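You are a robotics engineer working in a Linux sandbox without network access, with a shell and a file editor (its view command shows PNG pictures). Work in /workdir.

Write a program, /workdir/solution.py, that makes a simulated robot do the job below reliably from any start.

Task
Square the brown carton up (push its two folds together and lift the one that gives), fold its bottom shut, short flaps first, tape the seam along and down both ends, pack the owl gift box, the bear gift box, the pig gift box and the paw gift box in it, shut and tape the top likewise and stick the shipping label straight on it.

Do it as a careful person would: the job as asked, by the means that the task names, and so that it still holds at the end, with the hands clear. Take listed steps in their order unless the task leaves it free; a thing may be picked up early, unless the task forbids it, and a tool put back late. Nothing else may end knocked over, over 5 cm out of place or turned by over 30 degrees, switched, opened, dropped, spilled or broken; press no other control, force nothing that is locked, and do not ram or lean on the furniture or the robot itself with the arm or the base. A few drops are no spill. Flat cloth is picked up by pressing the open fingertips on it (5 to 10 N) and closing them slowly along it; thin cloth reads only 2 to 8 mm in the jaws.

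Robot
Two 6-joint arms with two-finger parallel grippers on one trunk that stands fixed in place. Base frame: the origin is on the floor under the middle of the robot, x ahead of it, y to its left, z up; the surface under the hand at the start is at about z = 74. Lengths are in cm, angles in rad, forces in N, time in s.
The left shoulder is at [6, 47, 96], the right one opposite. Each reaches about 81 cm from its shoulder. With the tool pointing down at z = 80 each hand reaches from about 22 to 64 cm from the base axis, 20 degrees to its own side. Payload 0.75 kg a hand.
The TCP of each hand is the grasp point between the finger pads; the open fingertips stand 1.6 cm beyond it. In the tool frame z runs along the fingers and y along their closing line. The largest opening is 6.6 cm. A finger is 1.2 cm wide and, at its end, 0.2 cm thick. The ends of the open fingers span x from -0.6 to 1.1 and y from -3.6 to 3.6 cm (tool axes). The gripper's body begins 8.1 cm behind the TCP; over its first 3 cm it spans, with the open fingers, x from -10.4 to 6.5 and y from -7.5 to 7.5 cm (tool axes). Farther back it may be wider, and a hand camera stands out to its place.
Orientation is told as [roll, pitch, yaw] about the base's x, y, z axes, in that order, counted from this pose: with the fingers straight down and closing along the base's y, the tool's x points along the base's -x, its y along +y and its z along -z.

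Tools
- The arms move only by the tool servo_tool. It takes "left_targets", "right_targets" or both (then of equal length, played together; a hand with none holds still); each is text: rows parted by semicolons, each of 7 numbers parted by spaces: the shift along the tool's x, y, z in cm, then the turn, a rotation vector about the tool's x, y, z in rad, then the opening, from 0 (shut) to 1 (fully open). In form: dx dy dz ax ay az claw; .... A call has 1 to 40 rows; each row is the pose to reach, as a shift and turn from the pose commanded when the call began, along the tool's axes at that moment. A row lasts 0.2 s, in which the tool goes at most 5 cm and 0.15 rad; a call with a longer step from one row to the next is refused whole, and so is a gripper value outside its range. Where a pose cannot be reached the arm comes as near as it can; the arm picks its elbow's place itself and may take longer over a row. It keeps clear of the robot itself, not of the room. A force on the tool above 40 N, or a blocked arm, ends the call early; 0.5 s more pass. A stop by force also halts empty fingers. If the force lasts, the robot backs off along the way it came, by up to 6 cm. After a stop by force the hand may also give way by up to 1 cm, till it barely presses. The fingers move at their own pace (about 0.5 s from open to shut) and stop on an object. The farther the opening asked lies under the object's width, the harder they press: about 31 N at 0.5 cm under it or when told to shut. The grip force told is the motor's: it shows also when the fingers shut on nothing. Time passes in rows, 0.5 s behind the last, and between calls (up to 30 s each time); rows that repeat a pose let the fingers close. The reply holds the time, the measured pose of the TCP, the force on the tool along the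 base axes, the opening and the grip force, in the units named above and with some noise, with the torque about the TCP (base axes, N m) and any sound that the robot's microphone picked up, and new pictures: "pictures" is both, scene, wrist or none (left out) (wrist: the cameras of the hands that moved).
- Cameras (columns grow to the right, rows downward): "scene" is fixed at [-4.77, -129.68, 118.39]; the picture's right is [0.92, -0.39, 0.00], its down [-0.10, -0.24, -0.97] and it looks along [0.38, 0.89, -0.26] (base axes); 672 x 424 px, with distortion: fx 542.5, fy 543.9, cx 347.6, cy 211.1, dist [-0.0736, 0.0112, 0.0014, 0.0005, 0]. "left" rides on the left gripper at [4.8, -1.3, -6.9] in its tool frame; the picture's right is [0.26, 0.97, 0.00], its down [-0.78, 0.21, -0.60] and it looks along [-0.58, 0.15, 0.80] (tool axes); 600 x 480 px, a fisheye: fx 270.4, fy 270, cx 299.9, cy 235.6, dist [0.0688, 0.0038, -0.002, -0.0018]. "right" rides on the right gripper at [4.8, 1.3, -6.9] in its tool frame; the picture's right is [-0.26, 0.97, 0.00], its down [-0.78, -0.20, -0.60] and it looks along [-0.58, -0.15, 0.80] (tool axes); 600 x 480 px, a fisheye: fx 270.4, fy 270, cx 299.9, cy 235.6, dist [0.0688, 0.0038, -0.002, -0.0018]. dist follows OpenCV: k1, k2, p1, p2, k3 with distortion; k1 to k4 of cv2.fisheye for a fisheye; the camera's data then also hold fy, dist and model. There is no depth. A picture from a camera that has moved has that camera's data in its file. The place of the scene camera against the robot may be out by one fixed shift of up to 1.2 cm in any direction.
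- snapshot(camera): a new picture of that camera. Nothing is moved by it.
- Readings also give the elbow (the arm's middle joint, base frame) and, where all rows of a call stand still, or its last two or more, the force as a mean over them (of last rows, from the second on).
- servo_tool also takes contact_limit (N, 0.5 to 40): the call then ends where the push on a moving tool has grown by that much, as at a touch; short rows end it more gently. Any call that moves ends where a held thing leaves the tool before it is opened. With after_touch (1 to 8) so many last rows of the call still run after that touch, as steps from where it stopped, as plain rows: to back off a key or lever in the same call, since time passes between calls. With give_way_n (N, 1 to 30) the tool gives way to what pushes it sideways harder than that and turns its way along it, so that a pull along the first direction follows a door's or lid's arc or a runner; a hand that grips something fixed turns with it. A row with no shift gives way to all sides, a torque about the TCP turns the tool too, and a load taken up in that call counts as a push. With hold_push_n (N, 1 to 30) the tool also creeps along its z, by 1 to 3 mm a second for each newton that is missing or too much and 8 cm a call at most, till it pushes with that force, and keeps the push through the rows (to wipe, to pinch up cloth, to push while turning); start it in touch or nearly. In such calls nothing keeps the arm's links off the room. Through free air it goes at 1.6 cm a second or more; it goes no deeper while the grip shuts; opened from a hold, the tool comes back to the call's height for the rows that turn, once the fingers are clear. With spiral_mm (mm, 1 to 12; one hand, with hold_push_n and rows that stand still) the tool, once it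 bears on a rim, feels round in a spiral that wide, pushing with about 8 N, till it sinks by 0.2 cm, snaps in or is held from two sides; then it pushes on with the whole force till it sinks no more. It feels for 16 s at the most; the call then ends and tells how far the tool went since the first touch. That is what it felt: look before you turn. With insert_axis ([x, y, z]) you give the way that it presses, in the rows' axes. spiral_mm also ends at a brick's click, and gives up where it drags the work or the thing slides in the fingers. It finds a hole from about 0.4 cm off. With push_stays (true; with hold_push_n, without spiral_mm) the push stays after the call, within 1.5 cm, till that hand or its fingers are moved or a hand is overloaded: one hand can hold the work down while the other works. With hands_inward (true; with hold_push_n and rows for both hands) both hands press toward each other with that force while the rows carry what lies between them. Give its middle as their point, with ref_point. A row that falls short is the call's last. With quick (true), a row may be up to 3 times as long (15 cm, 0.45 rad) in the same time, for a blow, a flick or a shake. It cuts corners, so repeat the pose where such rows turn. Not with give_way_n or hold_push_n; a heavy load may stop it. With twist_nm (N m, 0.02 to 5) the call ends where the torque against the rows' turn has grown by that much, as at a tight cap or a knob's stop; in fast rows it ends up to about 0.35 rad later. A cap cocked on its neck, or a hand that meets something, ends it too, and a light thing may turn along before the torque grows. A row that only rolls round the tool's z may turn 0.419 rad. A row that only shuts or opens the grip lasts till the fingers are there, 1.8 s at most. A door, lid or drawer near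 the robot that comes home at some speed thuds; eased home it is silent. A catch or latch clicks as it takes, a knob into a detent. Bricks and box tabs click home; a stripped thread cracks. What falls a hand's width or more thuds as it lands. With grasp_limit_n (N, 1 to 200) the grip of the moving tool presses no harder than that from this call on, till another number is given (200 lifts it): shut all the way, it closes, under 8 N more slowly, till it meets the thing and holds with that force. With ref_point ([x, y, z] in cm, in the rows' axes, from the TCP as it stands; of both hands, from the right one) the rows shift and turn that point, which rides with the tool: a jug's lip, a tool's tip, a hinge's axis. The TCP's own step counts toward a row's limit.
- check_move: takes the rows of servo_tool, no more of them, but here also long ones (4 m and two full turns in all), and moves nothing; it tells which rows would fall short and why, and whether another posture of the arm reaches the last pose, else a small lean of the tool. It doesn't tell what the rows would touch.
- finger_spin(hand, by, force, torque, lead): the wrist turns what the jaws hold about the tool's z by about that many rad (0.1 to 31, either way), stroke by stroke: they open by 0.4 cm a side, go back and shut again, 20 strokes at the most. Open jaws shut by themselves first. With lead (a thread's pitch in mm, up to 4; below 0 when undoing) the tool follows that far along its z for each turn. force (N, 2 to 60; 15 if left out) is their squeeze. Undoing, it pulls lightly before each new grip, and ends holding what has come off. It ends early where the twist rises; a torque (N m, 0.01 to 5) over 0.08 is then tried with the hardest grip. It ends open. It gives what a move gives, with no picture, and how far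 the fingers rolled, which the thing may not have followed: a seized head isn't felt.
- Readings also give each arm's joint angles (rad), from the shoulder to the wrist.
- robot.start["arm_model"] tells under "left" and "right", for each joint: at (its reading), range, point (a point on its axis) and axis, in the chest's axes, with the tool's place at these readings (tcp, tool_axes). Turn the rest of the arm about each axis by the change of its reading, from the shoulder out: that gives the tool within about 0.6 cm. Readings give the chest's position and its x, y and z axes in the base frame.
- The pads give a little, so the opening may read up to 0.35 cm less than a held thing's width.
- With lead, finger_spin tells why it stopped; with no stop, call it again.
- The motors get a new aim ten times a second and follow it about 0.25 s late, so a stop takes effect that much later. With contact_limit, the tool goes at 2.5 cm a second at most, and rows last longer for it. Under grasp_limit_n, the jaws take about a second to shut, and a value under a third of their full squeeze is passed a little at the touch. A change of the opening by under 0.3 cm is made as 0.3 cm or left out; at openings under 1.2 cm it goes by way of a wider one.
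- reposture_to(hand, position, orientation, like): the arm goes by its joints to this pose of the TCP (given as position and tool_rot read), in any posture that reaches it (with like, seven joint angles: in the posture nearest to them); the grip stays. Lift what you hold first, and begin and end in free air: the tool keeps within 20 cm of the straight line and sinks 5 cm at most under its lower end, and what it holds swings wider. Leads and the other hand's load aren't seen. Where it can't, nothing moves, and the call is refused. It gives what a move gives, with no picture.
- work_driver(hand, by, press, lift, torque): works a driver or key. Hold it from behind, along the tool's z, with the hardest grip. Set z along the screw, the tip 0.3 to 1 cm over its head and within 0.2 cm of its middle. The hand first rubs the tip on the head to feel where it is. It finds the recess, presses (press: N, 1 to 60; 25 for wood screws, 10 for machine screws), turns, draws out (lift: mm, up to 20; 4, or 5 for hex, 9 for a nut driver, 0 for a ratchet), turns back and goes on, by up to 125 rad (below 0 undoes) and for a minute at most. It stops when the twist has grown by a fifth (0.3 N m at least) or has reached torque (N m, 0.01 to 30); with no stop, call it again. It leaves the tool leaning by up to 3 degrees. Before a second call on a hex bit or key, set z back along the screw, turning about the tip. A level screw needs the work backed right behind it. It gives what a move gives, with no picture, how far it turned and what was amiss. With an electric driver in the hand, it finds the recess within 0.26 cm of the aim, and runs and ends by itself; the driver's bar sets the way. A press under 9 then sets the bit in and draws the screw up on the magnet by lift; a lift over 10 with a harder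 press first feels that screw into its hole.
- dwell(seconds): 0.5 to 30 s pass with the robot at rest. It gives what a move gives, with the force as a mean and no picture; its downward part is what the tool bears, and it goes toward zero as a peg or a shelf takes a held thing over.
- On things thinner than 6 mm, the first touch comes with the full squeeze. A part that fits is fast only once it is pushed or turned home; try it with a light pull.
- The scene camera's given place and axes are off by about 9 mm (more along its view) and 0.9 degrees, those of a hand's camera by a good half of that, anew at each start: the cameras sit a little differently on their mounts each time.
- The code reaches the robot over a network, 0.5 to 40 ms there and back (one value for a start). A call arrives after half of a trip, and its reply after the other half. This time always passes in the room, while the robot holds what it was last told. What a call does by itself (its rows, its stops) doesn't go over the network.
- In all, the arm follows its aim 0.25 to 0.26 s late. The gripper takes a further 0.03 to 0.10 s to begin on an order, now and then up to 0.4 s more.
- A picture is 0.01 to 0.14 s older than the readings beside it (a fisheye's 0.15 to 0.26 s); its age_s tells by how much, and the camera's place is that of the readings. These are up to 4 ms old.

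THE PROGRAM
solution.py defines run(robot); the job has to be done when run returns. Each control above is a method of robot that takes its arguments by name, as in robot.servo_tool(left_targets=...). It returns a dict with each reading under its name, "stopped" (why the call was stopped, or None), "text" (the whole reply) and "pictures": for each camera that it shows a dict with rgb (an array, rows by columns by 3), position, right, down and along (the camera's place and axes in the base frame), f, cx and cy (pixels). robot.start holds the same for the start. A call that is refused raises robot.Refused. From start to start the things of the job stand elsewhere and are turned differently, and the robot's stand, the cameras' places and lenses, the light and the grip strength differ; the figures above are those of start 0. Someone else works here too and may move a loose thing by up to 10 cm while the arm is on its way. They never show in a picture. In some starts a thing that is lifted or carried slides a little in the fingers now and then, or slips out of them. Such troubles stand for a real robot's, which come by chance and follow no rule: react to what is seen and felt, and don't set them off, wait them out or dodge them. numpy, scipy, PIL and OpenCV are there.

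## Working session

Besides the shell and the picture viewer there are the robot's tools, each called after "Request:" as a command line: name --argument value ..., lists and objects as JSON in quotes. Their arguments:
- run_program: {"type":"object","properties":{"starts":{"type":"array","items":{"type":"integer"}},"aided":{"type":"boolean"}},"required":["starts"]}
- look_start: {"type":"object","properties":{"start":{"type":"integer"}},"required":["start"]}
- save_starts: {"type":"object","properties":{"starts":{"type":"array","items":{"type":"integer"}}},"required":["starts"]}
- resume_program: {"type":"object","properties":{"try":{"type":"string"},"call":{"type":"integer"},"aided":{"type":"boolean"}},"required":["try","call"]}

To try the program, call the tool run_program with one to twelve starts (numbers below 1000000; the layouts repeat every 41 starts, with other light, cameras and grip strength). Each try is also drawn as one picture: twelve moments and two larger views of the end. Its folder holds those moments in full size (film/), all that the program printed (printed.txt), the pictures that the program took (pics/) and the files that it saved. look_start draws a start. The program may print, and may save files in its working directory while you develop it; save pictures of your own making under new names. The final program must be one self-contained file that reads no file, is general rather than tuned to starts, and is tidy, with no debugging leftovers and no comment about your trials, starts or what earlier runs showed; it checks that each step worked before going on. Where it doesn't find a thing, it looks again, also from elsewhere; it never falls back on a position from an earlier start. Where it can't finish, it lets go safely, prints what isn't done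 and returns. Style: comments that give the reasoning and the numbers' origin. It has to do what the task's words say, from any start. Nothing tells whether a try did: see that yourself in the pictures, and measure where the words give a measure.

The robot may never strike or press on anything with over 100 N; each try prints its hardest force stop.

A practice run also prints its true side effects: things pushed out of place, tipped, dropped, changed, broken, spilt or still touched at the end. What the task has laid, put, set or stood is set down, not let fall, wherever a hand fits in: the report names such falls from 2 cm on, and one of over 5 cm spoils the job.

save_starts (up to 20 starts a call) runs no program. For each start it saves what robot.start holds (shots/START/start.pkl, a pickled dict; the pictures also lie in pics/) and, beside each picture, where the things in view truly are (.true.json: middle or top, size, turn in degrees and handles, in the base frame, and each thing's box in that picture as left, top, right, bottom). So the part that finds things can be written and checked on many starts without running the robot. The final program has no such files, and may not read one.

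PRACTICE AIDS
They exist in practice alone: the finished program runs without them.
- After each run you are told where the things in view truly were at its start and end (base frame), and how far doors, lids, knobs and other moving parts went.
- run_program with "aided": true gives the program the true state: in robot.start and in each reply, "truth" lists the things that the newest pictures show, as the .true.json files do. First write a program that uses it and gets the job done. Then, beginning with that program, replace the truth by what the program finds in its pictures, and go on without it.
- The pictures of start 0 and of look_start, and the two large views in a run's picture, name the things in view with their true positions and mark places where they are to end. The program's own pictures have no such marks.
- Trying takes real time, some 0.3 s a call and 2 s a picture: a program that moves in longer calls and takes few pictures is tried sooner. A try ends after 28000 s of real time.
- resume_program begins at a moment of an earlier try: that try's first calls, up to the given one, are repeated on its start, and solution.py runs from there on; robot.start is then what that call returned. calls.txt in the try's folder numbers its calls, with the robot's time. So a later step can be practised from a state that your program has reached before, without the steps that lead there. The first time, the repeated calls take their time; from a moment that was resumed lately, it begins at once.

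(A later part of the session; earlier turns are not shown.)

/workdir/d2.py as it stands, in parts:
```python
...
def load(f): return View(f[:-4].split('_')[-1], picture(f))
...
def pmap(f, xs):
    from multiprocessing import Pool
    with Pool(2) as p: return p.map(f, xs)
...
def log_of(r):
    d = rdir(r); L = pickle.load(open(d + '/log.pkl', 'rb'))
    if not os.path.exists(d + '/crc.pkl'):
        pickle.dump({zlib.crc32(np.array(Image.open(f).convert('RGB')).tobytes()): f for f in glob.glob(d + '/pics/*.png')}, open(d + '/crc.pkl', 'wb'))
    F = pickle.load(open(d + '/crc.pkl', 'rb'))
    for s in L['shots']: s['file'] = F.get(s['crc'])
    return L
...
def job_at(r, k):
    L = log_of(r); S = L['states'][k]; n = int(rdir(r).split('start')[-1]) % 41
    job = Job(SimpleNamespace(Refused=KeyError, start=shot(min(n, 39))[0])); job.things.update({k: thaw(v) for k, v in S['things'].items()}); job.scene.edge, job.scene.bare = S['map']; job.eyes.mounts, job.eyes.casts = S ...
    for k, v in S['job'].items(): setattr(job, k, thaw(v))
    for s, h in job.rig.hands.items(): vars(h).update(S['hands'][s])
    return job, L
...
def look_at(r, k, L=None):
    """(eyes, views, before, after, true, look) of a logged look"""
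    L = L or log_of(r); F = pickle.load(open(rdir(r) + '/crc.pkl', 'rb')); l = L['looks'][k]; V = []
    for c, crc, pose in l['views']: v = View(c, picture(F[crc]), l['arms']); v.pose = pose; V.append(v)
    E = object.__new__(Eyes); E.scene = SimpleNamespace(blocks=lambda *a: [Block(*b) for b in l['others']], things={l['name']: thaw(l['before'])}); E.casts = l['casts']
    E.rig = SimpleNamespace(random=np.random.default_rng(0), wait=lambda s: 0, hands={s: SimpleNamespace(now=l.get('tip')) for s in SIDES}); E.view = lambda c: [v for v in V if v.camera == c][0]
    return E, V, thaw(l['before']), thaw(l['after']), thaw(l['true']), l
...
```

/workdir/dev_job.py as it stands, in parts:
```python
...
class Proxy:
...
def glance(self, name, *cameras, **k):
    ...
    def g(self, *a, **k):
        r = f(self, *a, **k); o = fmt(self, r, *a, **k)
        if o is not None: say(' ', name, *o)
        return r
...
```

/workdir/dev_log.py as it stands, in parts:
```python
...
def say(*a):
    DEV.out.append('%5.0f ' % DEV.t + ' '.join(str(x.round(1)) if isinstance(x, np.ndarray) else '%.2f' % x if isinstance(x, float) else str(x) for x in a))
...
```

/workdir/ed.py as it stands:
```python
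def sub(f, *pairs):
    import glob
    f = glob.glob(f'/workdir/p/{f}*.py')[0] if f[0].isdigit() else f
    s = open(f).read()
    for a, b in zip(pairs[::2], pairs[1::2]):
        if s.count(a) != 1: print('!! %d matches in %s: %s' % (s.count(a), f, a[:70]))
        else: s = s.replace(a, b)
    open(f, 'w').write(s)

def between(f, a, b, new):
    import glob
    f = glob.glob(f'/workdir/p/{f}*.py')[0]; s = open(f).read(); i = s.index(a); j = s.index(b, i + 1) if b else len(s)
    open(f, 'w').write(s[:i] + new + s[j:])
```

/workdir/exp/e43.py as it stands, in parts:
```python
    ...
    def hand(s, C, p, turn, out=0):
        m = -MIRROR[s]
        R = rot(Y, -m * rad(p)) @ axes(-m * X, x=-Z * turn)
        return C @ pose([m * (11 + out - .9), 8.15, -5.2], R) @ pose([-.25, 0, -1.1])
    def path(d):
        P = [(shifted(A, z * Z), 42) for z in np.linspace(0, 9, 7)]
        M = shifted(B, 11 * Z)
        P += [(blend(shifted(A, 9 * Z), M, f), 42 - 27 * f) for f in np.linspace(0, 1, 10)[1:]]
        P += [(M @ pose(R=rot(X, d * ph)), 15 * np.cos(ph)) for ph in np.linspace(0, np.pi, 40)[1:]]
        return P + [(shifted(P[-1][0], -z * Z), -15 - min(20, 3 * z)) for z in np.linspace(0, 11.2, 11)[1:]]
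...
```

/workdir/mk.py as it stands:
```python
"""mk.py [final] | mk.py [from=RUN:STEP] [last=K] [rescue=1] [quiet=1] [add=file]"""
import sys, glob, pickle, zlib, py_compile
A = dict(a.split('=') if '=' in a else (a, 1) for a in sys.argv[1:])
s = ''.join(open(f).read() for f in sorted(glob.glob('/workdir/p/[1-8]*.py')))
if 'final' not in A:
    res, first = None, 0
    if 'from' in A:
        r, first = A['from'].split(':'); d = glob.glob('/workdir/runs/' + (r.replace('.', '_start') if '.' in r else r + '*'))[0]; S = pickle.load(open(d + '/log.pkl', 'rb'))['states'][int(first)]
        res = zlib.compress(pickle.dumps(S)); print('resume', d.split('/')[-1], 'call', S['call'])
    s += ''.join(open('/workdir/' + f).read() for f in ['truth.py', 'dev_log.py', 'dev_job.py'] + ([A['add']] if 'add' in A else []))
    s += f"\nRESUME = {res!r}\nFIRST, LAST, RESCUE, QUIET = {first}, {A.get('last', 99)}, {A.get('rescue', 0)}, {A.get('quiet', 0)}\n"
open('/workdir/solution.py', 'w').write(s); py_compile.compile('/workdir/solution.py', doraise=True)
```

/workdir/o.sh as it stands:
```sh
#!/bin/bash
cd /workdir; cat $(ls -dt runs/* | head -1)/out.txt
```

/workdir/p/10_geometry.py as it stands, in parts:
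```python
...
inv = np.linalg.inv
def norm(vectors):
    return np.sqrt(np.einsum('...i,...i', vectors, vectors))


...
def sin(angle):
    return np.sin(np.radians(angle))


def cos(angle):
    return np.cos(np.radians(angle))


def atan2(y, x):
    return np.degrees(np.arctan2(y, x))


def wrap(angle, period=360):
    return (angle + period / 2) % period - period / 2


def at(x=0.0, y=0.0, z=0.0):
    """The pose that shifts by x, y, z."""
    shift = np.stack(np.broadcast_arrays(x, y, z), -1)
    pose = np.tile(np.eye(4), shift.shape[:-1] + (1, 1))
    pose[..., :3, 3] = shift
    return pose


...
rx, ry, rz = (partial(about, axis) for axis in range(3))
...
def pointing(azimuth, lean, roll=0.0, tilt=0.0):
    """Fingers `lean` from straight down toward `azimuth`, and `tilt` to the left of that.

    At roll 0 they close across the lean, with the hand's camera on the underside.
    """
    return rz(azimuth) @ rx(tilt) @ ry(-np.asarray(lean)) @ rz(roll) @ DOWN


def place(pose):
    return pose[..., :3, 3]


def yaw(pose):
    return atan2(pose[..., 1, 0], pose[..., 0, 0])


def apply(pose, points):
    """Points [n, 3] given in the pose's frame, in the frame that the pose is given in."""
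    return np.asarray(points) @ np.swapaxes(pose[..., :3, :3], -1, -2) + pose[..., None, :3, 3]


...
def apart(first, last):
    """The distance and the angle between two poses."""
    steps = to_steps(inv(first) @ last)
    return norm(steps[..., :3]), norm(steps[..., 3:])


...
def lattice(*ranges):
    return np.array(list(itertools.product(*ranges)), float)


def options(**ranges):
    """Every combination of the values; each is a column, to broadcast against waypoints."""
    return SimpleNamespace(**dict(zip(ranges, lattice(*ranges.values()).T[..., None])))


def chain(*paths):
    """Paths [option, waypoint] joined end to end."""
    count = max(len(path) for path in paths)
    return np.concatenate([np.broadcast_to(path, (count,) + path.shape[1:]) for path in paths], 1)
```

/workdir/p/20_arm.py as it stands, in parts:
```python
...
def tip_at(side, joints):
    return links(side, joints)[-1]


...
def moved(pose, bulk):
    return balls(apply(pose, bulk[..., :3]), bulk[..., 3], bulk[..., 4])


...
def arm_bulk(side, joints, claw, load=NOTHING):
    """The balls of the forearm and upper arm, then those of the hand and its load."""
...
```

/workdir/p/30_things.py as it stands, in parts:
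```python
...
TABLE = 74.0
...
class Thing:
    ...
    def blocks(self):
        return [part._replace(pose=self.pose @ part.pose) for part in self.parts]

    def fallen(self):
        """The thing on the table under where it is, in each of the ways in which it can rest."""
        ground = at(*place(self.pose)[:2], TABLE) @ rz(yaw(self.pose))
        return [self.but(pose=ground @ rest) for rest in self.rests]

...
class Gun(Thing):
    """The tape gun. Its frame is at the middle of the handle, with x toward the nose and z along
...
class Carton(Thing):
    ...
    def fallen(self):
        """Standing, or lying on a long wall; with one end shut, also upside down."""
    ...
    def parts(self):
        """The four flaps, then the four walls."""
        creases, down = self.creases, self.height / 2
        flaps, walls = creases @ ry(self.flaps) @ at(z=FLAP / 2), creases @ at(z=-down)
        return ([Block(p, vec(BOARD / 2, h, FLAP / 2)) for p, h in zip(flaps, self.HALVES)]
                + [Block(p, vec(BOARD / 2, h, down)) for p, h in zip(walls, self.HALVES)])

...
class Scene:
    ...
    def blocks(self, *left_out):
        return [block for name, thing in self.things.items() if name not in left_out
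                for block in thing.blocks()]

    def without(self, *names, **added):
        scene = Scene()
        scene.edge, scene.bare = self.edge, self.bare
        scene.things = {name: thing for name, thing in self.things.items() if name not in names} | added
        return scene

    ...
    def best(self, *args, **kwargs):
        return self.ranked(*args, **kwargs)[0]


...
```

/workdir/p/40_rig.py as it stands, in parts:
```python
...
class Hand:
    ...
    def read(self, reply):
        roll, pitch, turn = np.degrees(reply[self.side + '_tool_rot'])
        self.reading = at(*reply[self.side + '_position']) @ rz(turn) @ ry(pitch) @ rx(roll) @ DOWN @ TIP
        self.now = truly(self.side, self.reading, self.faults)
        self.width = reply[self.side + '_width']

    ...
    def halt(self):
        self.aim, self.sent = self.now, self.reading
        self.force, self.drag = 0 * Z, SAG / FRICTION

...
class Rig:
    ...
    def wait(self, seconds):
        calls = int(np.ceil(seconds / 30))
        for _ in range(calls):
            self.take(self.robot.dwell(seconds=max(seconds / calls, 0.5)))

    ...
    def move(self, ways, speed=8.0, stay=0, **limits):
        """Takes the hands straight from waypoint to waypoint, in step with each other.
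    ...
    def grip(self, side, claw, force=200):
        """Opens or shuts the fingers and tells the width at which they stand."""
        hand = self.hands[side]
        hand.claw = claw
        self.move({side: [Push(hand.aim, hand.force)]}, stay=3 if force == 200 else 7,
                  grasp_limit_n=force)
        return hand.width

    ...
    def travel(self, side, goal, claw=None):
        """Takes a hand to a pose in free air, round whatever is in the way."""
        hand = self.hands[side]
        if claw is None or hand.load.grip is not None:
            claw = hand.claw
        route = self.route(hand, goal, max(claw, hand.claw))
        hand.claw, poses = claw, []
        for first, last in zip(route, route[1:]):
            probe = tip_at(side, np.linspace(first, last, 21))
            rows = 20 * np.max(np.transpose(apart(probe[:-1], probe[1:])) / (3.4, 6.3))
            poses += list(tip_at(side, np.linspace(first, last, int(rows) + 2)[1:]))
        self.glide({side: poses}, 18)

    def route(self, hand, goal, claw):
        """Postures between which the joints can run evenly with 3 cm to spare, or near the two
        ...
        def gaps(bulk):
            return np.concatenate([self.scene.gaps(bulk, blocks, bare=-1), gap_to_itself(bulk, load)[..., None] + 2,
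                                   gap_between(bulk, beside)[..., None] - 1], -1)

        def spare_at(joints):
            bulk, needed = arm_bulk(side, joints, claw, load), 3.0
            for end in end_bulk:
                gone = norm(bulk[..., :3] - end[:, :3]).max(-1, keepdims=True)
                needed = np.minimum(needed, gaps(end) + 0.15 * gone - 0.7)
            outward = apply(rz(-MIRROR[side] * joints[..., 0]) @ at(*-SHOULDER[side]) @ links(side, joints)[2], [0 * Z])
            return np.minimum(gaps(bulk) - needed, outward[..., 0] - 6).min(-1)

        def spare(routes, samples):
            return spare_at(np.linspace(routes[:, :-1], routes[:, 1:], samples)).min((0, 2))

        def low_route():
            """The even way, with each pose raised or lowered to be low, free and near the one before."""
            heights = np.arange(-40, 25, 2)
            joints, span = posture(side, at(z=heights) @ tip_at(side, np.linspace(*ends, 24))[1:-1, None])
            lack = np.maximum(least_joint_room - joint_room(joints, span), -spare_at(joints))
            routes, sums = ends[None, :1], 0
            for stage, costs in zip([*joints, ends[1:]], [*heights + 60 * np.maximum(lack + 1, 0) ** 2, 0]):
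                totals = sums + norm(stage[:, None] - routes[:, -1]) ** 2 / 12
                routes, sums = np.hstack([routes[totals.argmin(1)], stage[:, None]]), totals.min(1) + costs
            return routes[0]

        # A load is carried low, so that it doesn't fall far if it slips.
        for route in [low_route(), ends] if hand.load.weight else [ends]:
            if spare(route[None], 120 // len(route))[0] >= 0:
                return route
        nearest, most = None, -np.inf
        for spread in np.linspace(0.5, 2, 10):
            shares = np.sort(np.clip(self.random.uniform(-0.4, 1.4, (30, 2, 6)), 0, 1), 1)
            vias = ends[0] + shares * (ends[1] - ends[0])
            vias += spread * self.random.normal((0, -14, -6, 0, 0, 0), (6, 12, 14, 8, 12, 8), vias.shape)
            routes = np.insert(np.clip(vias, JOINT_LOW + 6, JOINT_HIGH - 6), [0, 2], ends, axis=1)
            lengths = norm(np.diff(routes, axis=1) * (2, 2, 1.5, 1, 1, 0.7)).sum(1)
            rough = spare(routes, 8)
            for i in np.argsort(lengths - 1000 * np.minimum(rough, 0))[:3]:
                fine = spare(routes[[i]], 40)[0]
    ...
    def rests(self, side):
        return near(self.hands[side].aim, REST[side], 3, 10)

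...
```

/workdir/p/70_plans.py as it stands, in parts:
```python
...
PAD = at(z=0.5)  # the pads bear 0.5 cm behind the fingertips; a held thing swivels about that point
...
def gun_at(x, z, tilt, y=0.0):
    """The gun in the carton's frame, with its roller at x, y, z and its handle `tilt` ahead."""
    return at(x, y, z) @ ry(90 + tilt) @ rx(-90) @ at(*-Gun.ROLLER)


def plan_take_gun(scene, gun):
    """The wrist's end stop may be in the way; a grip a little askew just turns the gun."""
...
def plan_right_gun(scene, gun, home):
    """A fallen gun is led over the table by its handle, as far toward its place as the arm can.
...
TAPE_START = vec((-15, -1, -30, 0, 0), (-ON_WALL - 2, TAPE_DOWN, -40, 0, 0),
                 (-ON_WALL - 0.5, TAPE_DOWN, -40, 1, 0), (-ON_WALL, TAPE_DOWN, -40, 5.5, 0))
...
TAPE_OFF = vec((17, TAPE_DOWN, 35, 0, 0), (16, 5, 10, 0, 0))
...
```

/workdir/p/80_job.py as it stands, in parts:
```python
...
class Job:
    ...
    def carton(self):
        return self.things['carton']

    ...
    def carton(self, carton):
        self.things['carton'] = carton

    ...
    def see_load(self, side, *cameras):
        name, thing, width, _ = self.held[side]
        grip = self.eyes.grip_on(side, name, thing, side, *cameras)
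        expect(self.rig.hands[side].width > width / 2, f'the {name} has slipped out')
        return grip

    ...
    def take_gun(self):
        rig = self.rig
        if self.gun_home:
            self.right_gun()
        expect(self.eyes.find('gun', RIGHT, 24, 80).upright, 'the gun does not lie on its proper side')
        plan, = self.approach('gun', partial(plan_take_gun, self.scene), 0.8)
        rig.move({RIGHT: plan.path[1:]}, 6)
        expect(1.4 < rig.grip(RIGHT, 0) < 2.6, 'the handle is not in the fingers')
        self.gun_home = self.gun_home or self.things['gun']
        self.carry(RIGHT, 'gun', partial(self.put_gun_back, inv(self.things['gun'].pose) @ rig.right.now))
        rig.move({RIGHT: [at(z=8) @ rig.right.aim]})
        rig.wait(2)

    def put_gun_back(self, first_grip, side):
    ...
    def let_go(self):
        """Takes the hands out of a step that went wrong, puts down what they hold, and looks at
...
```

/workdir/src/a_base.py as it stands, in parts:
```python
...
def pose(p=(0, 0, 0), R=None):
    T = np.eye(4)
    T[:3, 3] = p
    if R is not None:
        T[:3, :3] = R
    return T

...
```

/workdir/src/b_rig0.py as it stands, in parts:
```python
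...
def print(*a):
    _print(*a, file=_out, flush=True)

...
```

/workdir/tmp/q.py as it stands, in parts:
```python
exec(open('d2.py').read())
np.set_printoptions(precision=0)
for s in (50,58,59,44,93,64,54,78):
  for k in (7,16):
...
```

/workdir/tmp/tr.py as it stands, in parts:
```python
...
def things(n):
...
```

```bash
cd /workdir && export OMP_NUM_THREADS=1 OPENBLAS_NUM_THREADS=1; cat > tmp/q2.py <<'EOF'
src=open('tmp/q.py').read()
exec(open('d2.py').read())
s=open('p/40_rig.py').read().replace("""                return route
        nearest""","""                return route
            if len(route)>2:
                J=np.linspace(route[:-1],route[1:],5).swapaxes(0,1).reshape(-1,6); sp=spare_at(J); i=sp.argmin(); b=arm_bulk(side,J[i],claw,load)
                print('   worst',round(sp[i],2),'at',i/5,J[i],gaps(b).round(1).tolist()[:40],gaps(b).argmin(), len(gaps(b)))
        nearest""").replace("gaps(b).round(1).tolist()[:40]","gaps(b).min().round(1)")
exec(s)
exec(src.split('\n',1)[1])
EOF
python3 tmp/q2.py | grep worst
```

```text
   worst -1.87 at 7.8 [ 33.  25.  40.   3. 101.  38.] 1.1 15 22
   worst -0.01 at 5.8 [49. 14. 54.  0. 95. 38.] 3.0 14 22
   worst -0.9 at 3.8 [60. 19. 48. -6. 91. 28.] 2.1 15 22
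   worst -0.99 at 21.4 [ -1.   5. 129.  98.  13.  63.] 2.0 0 22
   worst -0.07 at 22.4 [  6.  37.  40.  43.  93. -30.] 2.2 17 22
   worst -1.49 at 21.4 [ -1.  -0. 119.  46.  20. 116.] 1.5 0 22
   worst -0.55 at 21.4 [ -2.   5. 130.  94.  13.  66.] 2.5 0 18
   worst -0.08 at 3.4 [ -5.   0. 114.  57.  23.  91.] 2.9 0 18
   worst -0.89 at 21.4 [ -2.  -1. 121.  45.  20. 117.] 2.1 0 18
   worst -0.18 at 20.2 [-20.   2. 131.  90.  23.  55.] 2.8 0 22
   worst -0.09 at 20.4 [-21.  -3. 122.  58.  27.  91.] 2.9 0 22
```

```bash
cd /workdir && cat > tmp/e.py <<'EOF'
from ed import *
sub('40', "np.linspace(*ends, 24))[1:-1, None]", "np.linspace(*ends, 36))[1:-1, None]", "** 2 / 12\n", "** 2 / 6\n")
between('40', "        # A load is carried low", "        nearest, most = None", '''        # A load is carried low, so that it doesn't fall far if it slips.
        if hand.load.weight and spare((route := low_route())[None], 4)[0] > -1.2:
            return route
        if spare(ends[None], 60)[0] >= 0:
            return ends
''')
EOF
PYTHONPATH=. python3 tmp/e.py; export OMP_NUM_THREADS=1 OPENBLAS_NUM_THREADS=1; time python3 tmp/q.py
```

```text
50 7 n36 len 54 z26 j  6 | n36 len 91 z38 j  9 | n36 len 57 z26 j  6 | n4 len101 z44 j 66
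58 7 n36 len 48 z29 j  9 | n36 len 76 z37 j  7 | n36 len 49 z29 j  7 | n36 len 76 z37 j  9
59 7 n36 len 49 z29 j  9 | n36 len 72 z37 j 10 | n36 len 50 z29 j  7 | n36 len 74 z37 j  8
59 16 n36 len 39 z22 j 10 | n36 len 69 z30 j 10 | n36 len 40 z22 j  8 | n36 len 69 z30 j  7
44 7 n36 len 47 z29 j  9 | n36 len 70 z38 j  7 | n36 len 48 z28 j  8 | n36 len 72 z37 j  9
44 16 n36 len 40 z21 j  9 | n36 len 67 z30 j  7 | n36 len 41 z21 j  8 | n36 len 65 z30 j  5
93 7 n36 len 50 z29 j 11 | n36 len 87 z38 j 14 | n36 len 61 z31 j  8 | n36 len 86 z38 j 17
93 16 n36 len 44 z22 j 10 | n36 len 84 z30 j 15 | n36 len 57 z25 j  9 | n36 len 84 z30 j 18
64 7 n36 len 60 z32 j 16 | n36 len 78 z36 j 37 | n36 len 70 z36 j 20 | n36 len 82 z37 j 36
64 16 n36 len 57 z26 j 16 | n36 len 76 z29 j 39 | n36 len 70 z34 j 20 | n36 len 77 z30 j 29
54 7 n36 len 70 z30 j 10 | n36 len 87 z37 j 15 | n36 len 77 z34 j 11 | n36 len 91 z38 j 19
54 16 n36 len 61 z24 j 11 | n36 len 82 z30 j 16 | n36 len 72 z31 j 12 | n36 len 86 z30 j 20
78 7 n36 len 53 z29 j  9 | n36 len 76 z37 j 11 | n36 len 58 z27 j  8 | n36 len 78 z37 j 10
78 16 n36 len 50 z21 j  9 | n36 len 73 z30 j 10 | n36 len 55 z21 j  8 | n36 len 74 z30 j 11
real	0m6.240s
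user	0m5.658s
sys	0m0.535s
```

```bash
cd /workdir && cat > tmp/e.py <<'EOF'
from ed import *
sub('40', "            rows = 20 * np.max(np.transpose(apart(probe[:-1], probe[1:])) / (3.4, 6.3))\n",
 "            rows = max(20 * np.max(np.transpose(apart(probe[:-1], probe[1:])) / (3.4, 6.3)),\n                       np.abs(last - first).max() / 10)\n")
sub('80', "        rig.move({RIGHT: [at(z=8) @ rig.right.aim]})\n        rig.wait(2)\n", "        rig.move({RIGHT: [at(z=8) @ rig.right.aim]})\n")
EOF
PYTHONPATH=. python3 tmp/e.py; export OMP_NUM_THREADS=1 OPENBLAS_NUM_THREADS=1; for s in 50 58 59; do echo == $s; grep -n -m1 -B3 -A9 "TROUBLE" runs/096_start$s/out.txt | cut -c1-190; done; ls runs/096_start58 runs/096_start58/film
```

```text
== 50
4-  121 == 1 lay the work out
5-  121 == 2 make room
6-  197 STOP stopped in row 7 (left hand): the held thing left the tool; the commanded pose is now the measured one
7:  197 TROUBLE stopped in row 7 (left hand): the held thing left the tool; the commanded pose is now the measured one < make_room:2089 take_gift:2105 move:769 send:737
8-  207 == 2 make room
9-  260    take_gift/l 0.2 finger-11x8x0@2 azim=0 lean=36 tilt=0 alon=-0.65
10-  277 #14 grip pig 0.77 [ 0.5  0.1  0.4  0.  15.1 -0.1]
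11-  282 == 3 square the carton up
12-  394 #19 see carton rs 1.00 err [-0.5  0.1 -0.1 -0.1] [ 0 -1  0  0  1] true [ 32.1 -21.9  82.4 -86. ] [1 0 0 1 0]
13-  394 == 4 stand it up
14-  425 == 5 fold the short bottom flaps
15-  472 #23 see carton ls 1.00 err [-0.3  0.1  0.  -0.3] [ 0  0 -2 -1 -1] true [ 36.8 -10.4  92.1 132.8] [  5   0   0 -22 -18]
16-  490    bend/l 0.4 finger-0x16x18@11 lean=8 tilt=0 roll=-180 y=0
== 58
28-  694 #37 grip gun 1.07 [-0.1  0.1 -0.1  0.1 -3.2 -1. ] roller err [-0.7 -0.1  0.1]
29-  696 STOP stopped in row 5 (right hand): the held thing left the tool; the commanded pose is now the measured one
30-  696 heard thud
31:  696 TROUBLE stopped in row 5 (right hand): the held thing left the tool; the commanded pose is now the measured one < tape:2355 travel:818 glide:775 move:769 send:737
32-  716 #38 BAD gun rs 0.82 err [-0.1 -0.1  0.8  4.3]
33-  728 #39 see carton ls 0.98 err [-0.5 -0.5  0.1 -0.6] [-1 -3 -6  0  0] true [ 34.7 -13.5  92.1 135.9] [-2 92 92 53 53]
34-  728 == 7 tape the bottom
35-  746 #40 BAD gun rs 0.77 err [ 0.1 -0.4  1.7  1.5]
36-  753 #41 BAD gun rs 0.69 err [ 0.1 -0.4  1.7  1.5]
37-  756 #42 BAD gun rs 0.67 err [ 0.1 -0.4  1.7  1.5]
38-  758 #43 BAD gun rs 0.67 err [ 0.1 -0.4  1.7  1.5]
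39-  763 #44 BAD gun rs 0.52 err [ 0.1 -0.4  1.7  1.5]
40-  766 #45 BAD gun rs 0.62 err [ 0.1 -0.4  1.7  1.5]
== 59
runs/096_start58:
calls.txt
crc.pkl
film
film.png
log.pkl
out.txt
pics
printed.txt
solution.py

runs/096_start58/film:
00_0s.png
01_76s.png
02_194s.png
03_310s.png
04_485s.png
05_575s.png
06_649s.png
07_694s.png
08_759s.png
09_781s.png
10_791s.png
11_813s.png
```

```bash
cd /workdir && export OMP_NUM_THREADS=1 OPENBLAS_NUM_THREADS=1; cat > tmp/q3.py <<'EOF'
exec(open('d2.py').read())
np.set_printoptions(precision=1)
def one(a):
    s,k=a
    E,V,b,af,t,l=look_at((96,s),k)
    if l['name']!='gun' or l['kind']!='glance': return
    E.rig.hands={}
    t0=time.time(); ms=[]; tr=E.tried
    def tried(*a,**k): g=tr(*a,**k); ms.append(g); return g
    E.tried=tried
    ok=E.glance('gun',*[v.camera for v in V],or_else=b.fallen(),within=18); th=E.scene.things['gun']
    return '%d #%d %s m=%.2f %s true %s up %s err %.1f %.0f  %.0fs'%(s,k,ok,max(g.merit for g in ms),[round(max([g.merit for g in ms if g.thing.pose[2,:3]@r[2,:3]>.8],default=0),2) for r in Gun.rests], t and np.r_[place(t.pose),yaw(t.pose)], t and t.pose[2,:3], *(apart(th.pose,t.pose) if t else (0,0)), time.time()-t0)
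ks=[]
for s in (50,58,59):
    L=log_of((96,s)); g=[k for k,l in enumerate(L['looks']) if l['name']=='gun']; last=max(k for k in g if L['looks'][k]['kind']=='grip'); g=[k for k in g if k>last]
    ks+=[(s,k) for k in g[:8]]
for r in pmap(one,ks): print(str(r).replace('np.float64',''))
EOF
python3 tmp/q3.py
```

```text
50 #36 True m=1.25 [(1.25), (0.27), (0.15), (0.17)] true [ 69.5 -63.9  76.9 106. ] up [0. 0. 1.] err 0.8 1  1s
50 #38 True m=1.23 [(1.23), (0.48), (0.5), (0.54)] true [ 69.5 -63.9  76.9 106. ] up [0. 0. 1.] err 0.8 1  0s
50 #39 True m=1.25 [(1.25), (0.48), (0.42), (0.41)] true [ 69.5 -63.9  76.9 106. ] up [0. 0. 1.] err 0.8 1  0s
50 #40 True m=1.24 [(1.24), (0.49), (0.47), (0.43)] true [ 69.5 -63.9  76.9 106. ] up [0. 0. 1.] err 0.8 2  0s
58 #38 True m=1.24 [(0.38), (1.24), (0.09), (0.04)] true [ 42.6 -72.6  76.1  83.1] up [ 0.1  0.  -1. ] err 0.5 2  1s
58 #40 True m=1.25 [(0.4), (1.25), (0.79), (0.74)] true [ 42.6 -72.6  76.1  83.1] up [ 0.1 -0.  -1. ] err 0.5 2  0s
58 #41 True m=1.12 [(0.49), (1.12), (0.7), (0.63)] true [ 42.6 -72.6  76.1  83.1] up [ 0.1 -0.  -1. ] err 0.6 1  0s
58 #42 True m=1.18 [(0.33), (1.18), (0.67), (0.6)] true [ 42.6 -72.6  76.1  83.1] up [ 0.1 -0.  -1. ] err 0.7 2  0s
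58 #43 True m=1.27 [(0.31), (1.27), (0.67), (0.72)] true [ 42.6 -72.6  76.1  83.1] up [ 0.1 -0.  -1. ] err 0.6 3  0s
58 #44 True m=1.25 [(0.3), (1.25), (0.53), (0.48)] true [ 42.6 -72.6  76.1  83.1] up [ 0.1 -0.  -1. ] err 0.5 3  0s
58 #45 True m=1.13 [(0.23), (1.13), (0.62), (0.79)] true [ 42.6 -72.6  76.1  83.1] up [ 0.1 -0.  -1. ] err 0.8 2  0s
58 #46 True m=1.24 [(0.34), (1.24), (0.75), (0.79)] true [ 42.6 -72.6  76.1  83.1] up [ 0.1  0.  -1. ] err 0.6 3  0s
59 #95 False m=0.33 [(0.1), (0.33), (0.08), (0.11)] true [ 54.3 -76.   76.1 156.8] up [ 0.1 -0.  -1. ] err 18.9 176  2s
59 #96 True m=0.88 [(0.37), (0.88), (0.44), (0.54)] true [ 54.3 -76.   76.1 156.8] up [ 0.1 -0.  -1. ] err 1.2 2  2s
59 #97 True m=1.16 [(0.1), (1.16), (0.11), (0.12)] true [ 54.3 -76.   76.1 156.8] up [ 0.1 -0.  -1. ] err 1.1 0  1s
59 #99 True m=1.24 [(0.4), (1.24), (0.5), (0.57)] true [ 54.3 -76.   76.1 156.8] up [ 0.1 -0.  -1. ] err 0.3 2  0s
59 #100 True m=1.18 [(0.43), (1.18), (0.78), (0.65)] true [ 54.3 -76.   76.1 156.8] up [ 0.1 -0.  -1. ] err 1.6 3  0s
59 #101 True m=1.13 [(0.49), (1.13), (0.62), (0.59)] true [ 54.3 -76.   76.1 156.8] up [ 0.1 -0.  -1. ] err 0.2 1  0s
59 #102 True m=1.21 [(0.33), (1.21), (0.45), (0.45)] true [ 54.3 -76.   76.1 156.8] up [ 0.1 -0.  -1. ] err 0.5 3  0s
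59 #103 True m=1.20 [(0.37), (1.2), (0.74), (0.62)] true [ 54.3 -76.   76.1 156.8] up [ 0.1 -0.  -1. ] err 0.8 1  0s
```

```bash
cd /workdir && cat > tmp/e.py <<'EOF'
from ed import *
between('70', 'def plan_right_gun(', "# The roller's way", '''def plan_right_gun(scene, gun, home):
    """A fallen gun is led over the table by its handle, as far toward its place as the arm can.
    One that stands is rolled until it tips onto its proper side; one on the wrong side, until it
    stands. Where there is no room to roll it, it is only fetched."""
    rolled = 90 * round(atan2(gun.pose[2, 1], gun.pose[2, 2]) / 90)
    wanted = {0: 0, 90: -55, -90: 55}.get(rolled, 82)
    o = options(shift=(1, 0.6, 0.3, 0), turn=(1, 0.6, 0.3, 0), rolling=list({0, wanted}), x=(2.5, -2.5),
                lean=(0, -20, 20, -40, 40), tilt=(0, -15, 15, -30, 30), roll=(0, 180))
    share, hub = np.linspace(0, 1, 6), place(gun.pose @ at(*Gun.HUB))
    way, turn = place(home.pose @ at(*Gun.HUB)) - hub, wrap(yaw(home.pose) - yaw(gun.pose))
    level = at(*hub) @ rz(yaw(gun.pose))
    track = (at(way[0] * o.shift * share, way[1] * o.shift * share) @ level @ rz(turn * o.turn * share)
             @ rx(o.rolling * share) @ inv(level) @ gun.pose)
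    rims = np.vstack([Gun.rims[:, 0], Gun.plate[:, 0], Gun.ROLLER + lattice([0], [-1.25], (-2.4, 2.4))])
    lowest = apply(track, rims)[..., 2].min(-1)
    track = at(z=lowest[:, :1] - lowest) @ track
    paths = track @ at(o.x) @ rx(o.tilt * (1 - share) - rolled) @ pointing(0, o.lean, o.roll) @ PAD
    paths = chain(paths[:, :1] @ at(z=-9), paths, at(z=3) @ paths[:, -1:] @ at(z=-6))
    scene = scene.without('gun')
    gaps = np.delete(scene.gaps(moved(track, Gun.bulk), scene.blocks()), 1, -1)
    cost = (norm(way) * (1 - o.shift) / 5 + abs(turn) * (1 - o.turn) / 20 + 12 * (o.rolling != wanted)
            + np.abs(o.lean) / 30 + (o.tilt / 12) ** 2 - o.x / 5)
    cost = cost[:, 0] + 10 * np.maximum(np.minimum(gaps[:, :1], 1) - gaps, 0).max((1, 2))
    frames = chain(track[:, :1], track, track[:, -1:])
    head = [part._replace(pose=frames @ part.pose) for part in Gun.parts[1:]]
    scene.bare = np.maximum(scene.bare, 1.5)  # it has to be fetched, whatever lies near
    return scene.best(RIGHT, paths, 0.9, scene.blocks() + head, o, cost, enough=1.5)


''')
EOF
PYTHONPATH=. python3 tmp/e.py; export OMP_NUM_THREADS=1 OPENBLAS_NUM_THREADS=1; cat > tmp/q4.py <<'EOF'
exec(open('d2.py').read())
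np.set_printoptions(precision=0)
J={s:job_at((96,s),7)[0] for s in (50,58,59,44,93,64,54,78)}
def sim(a):
    s,x,y,az,r=a; job=J[s]; home=job.things['gun']; gun=Gun(at(x,y,TABLE)@rz(az)@Gun.rests[r]); out=[]; sc=job.scene.without()
    if sc.gaps(moved(gun.pose,Gun.bulk),sc.blocks('gun'))[2:].min()<-.5: return None
    ok=False; t0=time.time()
    for i in range(6):
        sc.things['gun']=gun
        if gun.upright and plan_take_gun(sc,gun).room>0: ok=True; break
        p=plan_right_gun(sc,gun,home); c=p.choice; out.append('%.1f[s%g t%g r%g x%g l%g ti%g]'%(p.room,c.shift,c.turn,c.rolling,c.x,c.lean,c.tilt))
        if p.room<-1.5: break
        rolled = 90 * round(atan2(gun.pose[2, 1], gun.pose[2, 2]) / 90)
        g=Gun(p.path[-2]@inv(at(c.x)@rx(-rolled)@pointing(0,c.lean,c.roll)@PAD))
        if c.rolling: r={1:2,2:0,3:0}[r]
        gun=g.fallen()[r]
    return ok,a,' '.join(out),round(time.time()-t0)
if __name__=='__main__':
  for a in ((50,69.5,-63.9,106,0),(58,42.6,-72.6,83,1),(59,54.3,-76,157,1)): print(sim(a))
  R=np.random.default_rng(1); A=[]
  for i in range(int(sys.argv[1])):
    az=int(R.uniform(-180,180)); A.append((int(R.choice(list(J))),int(R.uniform(28,66)-11*cos(az)),int(R.uniform(-72,-25)-11*sin(az)),az,int(R.choice([0,0,1,1,2,3]))))
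  res=[r for r in pmap(sim,A) if r]; print(len(res),sum(r[0] for r in res))
  for r in res:
    if not r[0] or '-' in [w[0] for w in r[2].split()]: print(r)
EOF
time python3 tmp/q4.py 100
```

```text
(True, (50, 69.5, -63.9, 106, 0), '1.3[s1 t1 r0 x2.5 l-20 ti-15]', 0)
(True, (58, 42.6, -72.6, 83, 1), '0.1[s1 t1 r82 x2.5 l20 ti0] 0.4[s1 t0 r55 x2.5 l0 ti0]', 1)
(True, (59, 54.3, -76, 157, 1), '1.1[s0.3 t0 r82 x2.5 l-20 ti0] 0.5[s0.3 t0 r55 x-2.5 l-40 ti0] 1.6[s1 t0 r0 x2.5 l0 ti0] 1.4[s1 t1 r0 x2.5 l0 ti0]', 1)
80 73
(False, (54, 59, -77, 142, 1), '1.8[s1 t0 r0 x2.5 l-20 ti0] 1.4[s1 t0 r0 x2.5 l0 ti0] 1.4[s1 t0 r0 x2.5 l0 ti0] 1.4[s1 t0 r0 x2.5 l0 ti0] 1.4[s1 t0 r0 x2.5 l0 ti0] 1.4[s1 t0 r0 x2.5 l0 ti0]', 2)
(False, (59, 64, -73, 119, 0), '1.3[s1 t0 r0 x2.5 l-20 ti0] 2.7[s1 t0 r0 x2.5 l0 ti0] 2.7[s1 t0 r0 x2.5 l0 ti0] 2.7[s1 t0 r0 x2.5 l0 ti0] 2.7[s1 t0 r0 x2.5 l0 ti0] 2.7[s1 t0 r0 x2.5 l0 ti0]', 1)
(False, (58, 75, -57, -173, 1), '-0.2[s1 t0 r82 x2.5 l-20 ti30] 1.7[s1 t0 r55 x2.5 l-20 ti0] 3.6[s1 t0 r0 x2.5 l0 ti0] 3.6[s1 t0 r0 x2.5 l0 ti0] 3.6[s1 t0 r0 x2.5 l0 ti0] 3.6[s1 t0 r0 x2.5 l0 ti0]', 1)
(False, (54, 76, -58, -173, 0), '0.1[s1 t0 r0 x2.5 l-20 ti30] 3.6[s1 t0 r0 x2.5 l0 ti0] 3.6[s1 t0 r0 x2.5 l0 ti0] 3.6[s1 t0 r0 x2.5 l0 ti0] 3.6[s1 t0 r0 x2.5 l0 ti0] 3.6[s1 t0 r0 x2.5 l0 ti0]', 1)
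(False, (58, 57, -66, 130, 2), '2.4[s1 t0 r0 x2.5 l-20 ti0] 2.4[s1 t0 r0 x2.5 l-20 ti0] 2.4[s1 t0 r0 x2.5 l-20 ti0] 2.4[s1 t0 r0 x2.5 l-20 ti0] 2.4[s1 t0 r0 x2.5 l-20 ti0] 2.4[s1 t0 r0 x2.5 l-20 ti0]', 2)
(False, (50, 42, -71, 153, 1), '1.5[s0.6 t0 r82 x2.5 l-20 ti0] 0.9[s0.3 t0 r55 x2.5 l-20 ti0] 3.1[s1 t0.3 r0 x2.5 l0 ti0] 2.9[s1 t0 r0 x2.5 l0 ti0] 2.9[s1 t0 r0 x2.5 l0 ti0] 2.9[s1 t0 r0 x2.5 l0 ti0]', 1)
(False, (93, 68, -26, -168, 2), '-0.6[s0.3 t0 r55 x2.5 l-40 ti0] 1.3[s0 t0 r0 x2.5 l-20 ti0] 1.3[s0 t0 r0 x2.5 l-20 ti0] 1.3[s0 t0 r0 x2.5 l-20 ti0] 1.3[s0 t0 r0 x2.5 l-20 ti0] 1.3[s0 t0 r0 x2.5 l-20 ti0]', 1)
real	0m17.490s
user	0m27.764s
sys	0m2.696s
```

```bash
cd /workdir && cat > tmp/e.py <<'EOF'
from ed import *
sub('70', "shift=(1, 0.6, 0.3, 0), turn=(1, 0.6, 0.3, 0), rolling=list({0, wanted}), x=(2.5, -2.5),\n                lean=", "shift=(1, 0.5, 0), out=(0, 8), turn=(1, 0.5, 0.2, 0), rolling=list({0, wanted}),\n                x=(2.5, -2.5), lean=",
"at(way[0] * o.shift * share, way[1] * o.shift * share) @ level @ rz(turn * o.turn * share)\n             @ rx(", "at((way[0] * o.shift + o.out) * share, way[1] * o.shift * share) @ level\n             @ rz(turn * o.turn * share) @ rx(",
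"norm(way) * (1 - o.shift) / 5 + abs(turn) * (1 - o.turn) / 20 + 12 * (o.rolling != wanted)\n            + np.abs", "(norm(way) * (1 - o.shift) + o.out) / 6 + abs(turn) * (1 - np.sqrt(o.turn)) / 10\n            + 20 * (o.rolling != wanted) + np.abs", "np.minimum(gaps[:, :1], 1) - gaps, 0).max((1, 2))", "np.minimum(gaps[:, :1], 0.5) - gaps, 0).max((1, 2))")
EOF
PYTHONPATH=. python3 tmp/e.py; export OMP_NUM_THREADS=1 OPENBLAS_NUM_THREADS=1; time python3 tmp/q4.py 300
```

```text
(True, (50, 69.5, -63.9, 106, 0), '1.3[s1 t1 r0 x2.5 l-20 ti-15]', 0)
(True, (58, 42.6, -72.6, 83, 1), '0.1[s1 t1 r82 x2.5 l20 ti0] 0.4[s1 t0 r55 x2.5 l0 ti0]', 1)
(True, (59, 54.3, -76, 157, 1), '1.0[s0.5 t0 r82 x2.5 l-20 ti0] 1.8[s1 t0.2 r0 x2.5 l-20 ti0] 0.2[s1 t1 r55 x2.5 l-20 ti0]', 1)
242 237
(True, (58, 75, -57, -173, 1), '-0.2[s1 t0.2 r82 x2.5 l-20 ti30] 1.7[s1 t1 r55 x2.5 l-20 ti0]', 1)
(True, (93, 68, -26, -168, 2), '-0.6[s0.5 t0.2 r55 x2.5 l-40 ti0] 1.2[s0.5 t1 r0 x2.5 l0 ti0]', 1)
(True, (44, 71, -70, 177, 2), '-1.1[s1 t0 r55 x2.5 l-40 ti15] 2.3[s1 t0.5 r0 x2.5 l0 ti0]', 1)
(False, (93, 50, -31, 15, 1), '1.6[s0 t1 r82 x2.5 l0 ti0] 1.0[s0 t1 r55 x2.5 l-20 ti0] 1.3[s0 t0.2 r0 x2.5 l0 ti0] 1.8[s0 t0 r0 x2.5 l0 ti0] 1.8[s0 t0 r0 x2.5 l0 ti0] 1.8[s0 t0 r0 x2.5 l0 ti0]', 2)
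(True, (58, 74, -24, -154, 0), '-0.6[s1 t0.5 r0 x2.5 l-40 ti0]', 0)
(False, (58, 75, -28, -157, 3), '-3.3[s1 t1 r-55 x-2.5 l-40 ti30]', 1)
(False, (93, 73, -26, -138, 0), '0.3[s0 t0.2 r0 x2.5 l-20 ti15] 0.3[s0 t0 r0 x2.5 l-20 ti0] 0.3[s0 t0 r0 x2.5 l-20 ti0] 0.3[s0 t0 r0 x2.5 l-20 ti0] 0.3[s0 t0 r0 x2.5 l-20 ti0] 0.3[s0 t0 r0 x2.5 l-20 ti0]', 1)
(False, (58, 37, -17, -46, 0), '-2.3[s0 t0 r0 x2.5 l-40 ti0]', 1)
(False, (50, 56, -80, 90, 1), '2.0[s1 t1 r0 x2.5 l-20 ti0] 3.2[s1 t1 r0 x2.5 l0 ti0] 3.6[s1 t0 r0 x2.5 l0 ti0] 3.6[s1 t0 r0 x2.5 l0 ti0] 3.6[s1 t0 r0 x2.5 l0 ti0] 3.6[s1 t0 r0 x2.5 l0 ti0]', 2)
(True, (50, 19, -51, -37, 3), '-0.6[s1 t1 r-55 x2.5 l0 ti-30]', 1)
(True, (58, 73, -64, 135, 3), '-0.8[s1 t1 r0 x-2.5 l-40 ti-30] 0.6[s1 t1 r-55 x2.5 l0 ti0]', 1)
real	0m57.776s
user	1m38.011s
sys	0m8.064s
```

```bash
cd /workdir && cat > tmp/add_gun.py <<'EOF'
FALLEN = {}
_restore = restore
def restore(job, S):
    _restore(job, S)
    if job.rig.robot.start['t'] > S['t'] + 30:
        job.gun_home = job.things['gun']
        for h in job.rig.hands.values(): h.read(job.rig.robot.start); h.halt(); h.claw = 1
        x, y, az, r = FALLEN
        job.things['gun'] = Gun(at(x, y, TABLE) @ rz(az) @ Gun.rests[r])
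def where(g): return np.r_[place(g.pose), yaw(g.pose)].round(), g.pose[2, :3].round(1)
_prg = plan_right_gun
def plan_right_gun(scene, gun, home):
    p = _prg(scene, gun, home); say('   right', *where(gun), '%.1f' % p.room, ' '.join('%s%g' % (k[:2], v) for k, v in vars(p.choice).items())); return p
def drop(self, R):
    rig = self.rig; h = rig.right; g = self.see_load(RIGHT, 'scene')
    start = h.aim; goal = self.carton.pose @ gun_at(*TAPE_START[0, :3]) @ g
    if R.random() < .4:
        rig.travel(RIGHT, at(z=4) @ self.carton.pose @ gun_at(*TAPE_OFF[-1, :3]) @ g); goal = start
    route = rig.route(h, goal, .3); J = np.concatenate([np.linspace(a, b, 1 + 36 // len(route), endpoint=False) for a, b in zip(route, route[1:])])
    f = R.uniform(.15, .9); rig.move({RIGHT: tip_at(RIGHT, J[:int(f * len(J))])}, 18)
    say('DROP', round(f, 2), *where(Gun(h.now @ inv(g))))
    rig.grip(RIGHT, .5); rig.wait(1); rig.grip(RIGHT, 0)
    with suppress(Trouble): self.let_go()
def tape(self):
    R = np.random.default_rng(int(self.rig.robot.start['t']) + SEED)
    for i in range(NDROP):
        if not self.attempt('take', self.take_gun): return
        say('TAKEN'); drop(self, R)
    self.attempt('back', self.return_gun)
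Job.tape = tape
_attempt = Job.attempt
def attempt(self, title, step):
    def go():
        try: step()
        except self.troubles as e: say('TROUBLE', e, '<', ' '.join(f'{f.name}:{f.lineno}' for f in traceback.extract_tb(e.__traceback__)[1:-1])); raise
    return _attempt(self, title, go)
Job.attempt = attempt
SEED, NDROP = 0, 6
EOF
cat > g.sh <<'EOF'
#!/bin/bash
# g.sh RUN.START:STEP "python line"
cat tmp/add_gun.py > tmp/add_x.py; echo "$2" >> tmp/add_x.py; python3 mk.py from=$1 last=${1##*:} quiet=1 add=tmp/add_x.py
EOF
chmod +x g.sh; ./g.sh 096.58:7 "FALLEN=(42.6,-72.6,83,1)"; for s in 50 58 59; do tail -n 2 runs/096_start$s/calls.txt | cut -c1-100; done; grep -n "def say" -A6 dev_log.py
```

```text
resume 096_start58 call 294
336 732.8 s servo_tool
337 738.0 s servo_tool
395 809.6 s servo_tool
396 812.7 s servo_tool
774 1598.8 s snapshot
775 1603.4 s servo_tool
7:def say(*a):
8-    DEV.out.append('%5.0f ' % DEV.t + ' '.join(str(x.round(1)) if isinstance(x, np.ndarray) else '%.2f' % x if isinstance(x, float) else str(x) for x in a))
9-def note(reply):
10-    DEV.t = reply.get('t', DEV.t)
11-    t = reply.get('truth') or []
12-    DEV.T = {**DEV.T, **{x['name']: dict(x, t=DEV.t) for x in (t['things'] if isinstance(t, dict) else t)}}
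13-    slim = {k: v for k, v in reply.items() if k not in ('pictures', 'truth', 'text', 'arm_model')}
```

Request:
resume_program --try "096_start58" --call 396 --aided true

```text
start 58: the program ran to its end; ended at 817 s after 4 calls; force stops 0; side effects: none; picture: runs/097_start58/film.png
truly, at the start (base frame, cm): owl gift box middle [34.2, 18.6, 76.1], turned -57.0 degrees; brown carton inside top [47.2, -17.2, 82.3], turned -130.0 degrees; bear gift box middle [38.6, 2.5, 75.6], turned 79.0 degrees; pig gift box middle [28.9, -9.7, 75.7], turned -159.0 degrees; paw gift box middle [28.8, -1.4, 75.4], turned -179.0 degrees; shipping label middle [48.6, 7.0, 81.5], turned -109.0 degrees; brown carton back bottom flap middle [33.4, -26.4, 75.1], turned to 0.0 degrees (shut 90.0, open 0.0); brown carton right bottom flap middle [31.7, -29.0, 74.5], turned to -0.0 degrees (shut 90.0, open 0.0); brown carton front bottom flap middle [43.7, -14.2, 74.2], turned to 0.0 degrees (shut 90.0, open 0.0); label feeder middle [51.1, 6.2, 77.7], turned -109.0 degrees; brown carton left bottom flap middle [45.9, -12.1, 74.8], turned to 0.0 degrees (shut 90.0, open 0.0); brown carton back wall middle [40.4, -32.3, 75.1], turned to 178.0 degrees (shut 90.0, open 0.0); brown carton left wall middle [52.6, -17.8, 74.8], turned to 2.0 degrees (shut 90.0, open 0.0); brown carton back top flap middle [47.4, -38.2, 75.1], turned to 0.0 degrees (shut 90.0, open 0.0); brown carton front top flap middle [57.6, -26.0, 74.2], turned to 0.0 degrees (shut 90.0, open 0.0); brown carton left top flap middle [59.3, -23.4, 74.8], turned to 0.0 degrees (shut 90.0, open 0.0)
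truly, at the end (base frame, cm): brown carton middle [40.5, -7.8, 87.1], turned 136.0 degrees; owl gift box middle [58.2, 24.7, 76.1], turned -19.0 degrees; brown carton inside top [34.9, -13.7, 91.6], turned 136.0 degrees; bear gift box middle [30.3, 28.4, 75.6], turned 41.0 degrees; pig gift box middle [48.4, 22.6, 75.7], turned -169.0 degrees; paw gift box middle [40.0, 32.5, 75.4], turned -170.0 degrees; shipping label middle [48.6, 7.0, 81.5], turned -109.0 degrees; red tape gun middle [45.4, -63.6, 76.7], turned 83.0 degrees; little owl middle [31.5, 51.0, 75.9], turned -90.0 degrees; picket fence middle [39.5, 52.5, 75.9], turned -90.0 degrees; long left wing middle [41.8, -103.3, 74.5], turned -90.0 degrees; picket fence middle [47.0, 51.0, 75.9], turned -90.0 degrees; medium left wing middle [40.3, -110.4, 74.5], turned -90.0 degrees
truly, parts that move: brown carton back bottom flap turns from 90 (shut) to 0 (open) degrees: 0 at the start, -33 to 90.5 on the way, 53.4 at the end; brown carton right bottom flap turns from 90 (shut) to 0 (open) degrees: -0 at the start, -0 to 151.8 on the way, 92.2 at the end; brown carton front bottom flap turns from 90 (shut) to 0 (open) degrees: 0 at the start, -47.8 to 90.4 on the way, 53.4 at the end; brown carton left bottom flap turns from 90 (shut) to 0 (open) degrees: 0 at the start, 0 to 151.6 on the way, 92.2 at the end; brown carton back wall turns from 90 (shut) to 0 (open) degrees: 178 at the start, 45 to 178 on the way, 92.1 at the end; brown carton left wall turns from 90 (shut) to 0 (open) degrees: 2 at the start, 2 to 135 on the way, 87.9 at the end; brown carton back top flap turns from 90 (shut) to 0 (open) degrees: 0 at the start, -0.2 to 2.2 on the way, 1 at the end; brown carton front top flap turns from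 90 (shut) to 0 (open) degrees: 0 at the start, -0.8 to 1.7 on the way, 0.8 at the end
```

```bash
cd /workdir && ./o.sh | cut -c1-200
```

```text
  813 == 7 tape the bottom
  817 TypeError('must be real number, not function') < attempt:2566 go:2842 go:2783 tape:2835 attempt:2844 attempt:2566 go:2842 take_gun:2355 right_gun:2344 approach:2071 <lambda>:2344 plan_right_gun:
  817 real 520 s, 2 calls, 2 pictures
```

```bash
cd /workdir && sed -i "s/for k, v in vars(p.choice).items()))/for k, v in vars(p.choice).items() if not callable(v)))/" tmp/add_gun.py; grep -n "choice" dev_log.py truth.py | cut -c1-160; ./g.sh 096.58:7 "FALLEN=(42.6,-72.6,83,1)"
```

```text
truth.py:49:def ranked(self, side, paths, claw, blocks, choices, cost=0.0, load=NOTHING, beside=NOTHING, enough=2.0, count=1):
truth.py:51:    plans = _ranked(self, side, paths, claw, blocks, choices, cost, load, beside, enough, count)
truth.py:68:        p.choice._why = why; p.choice._name = name
truth.py:72:    r, w = p.choice._why()
truth.py:73:    return f"{p.choice._name}/{p.side[0]} {p.room:.1f} {w if r < p.room + .01 else 'other'}" + (' ' + ' '.join(f'{k[:4]}={v:g}' for k, v in vars(p.c
resume 096_start58 call 294
```

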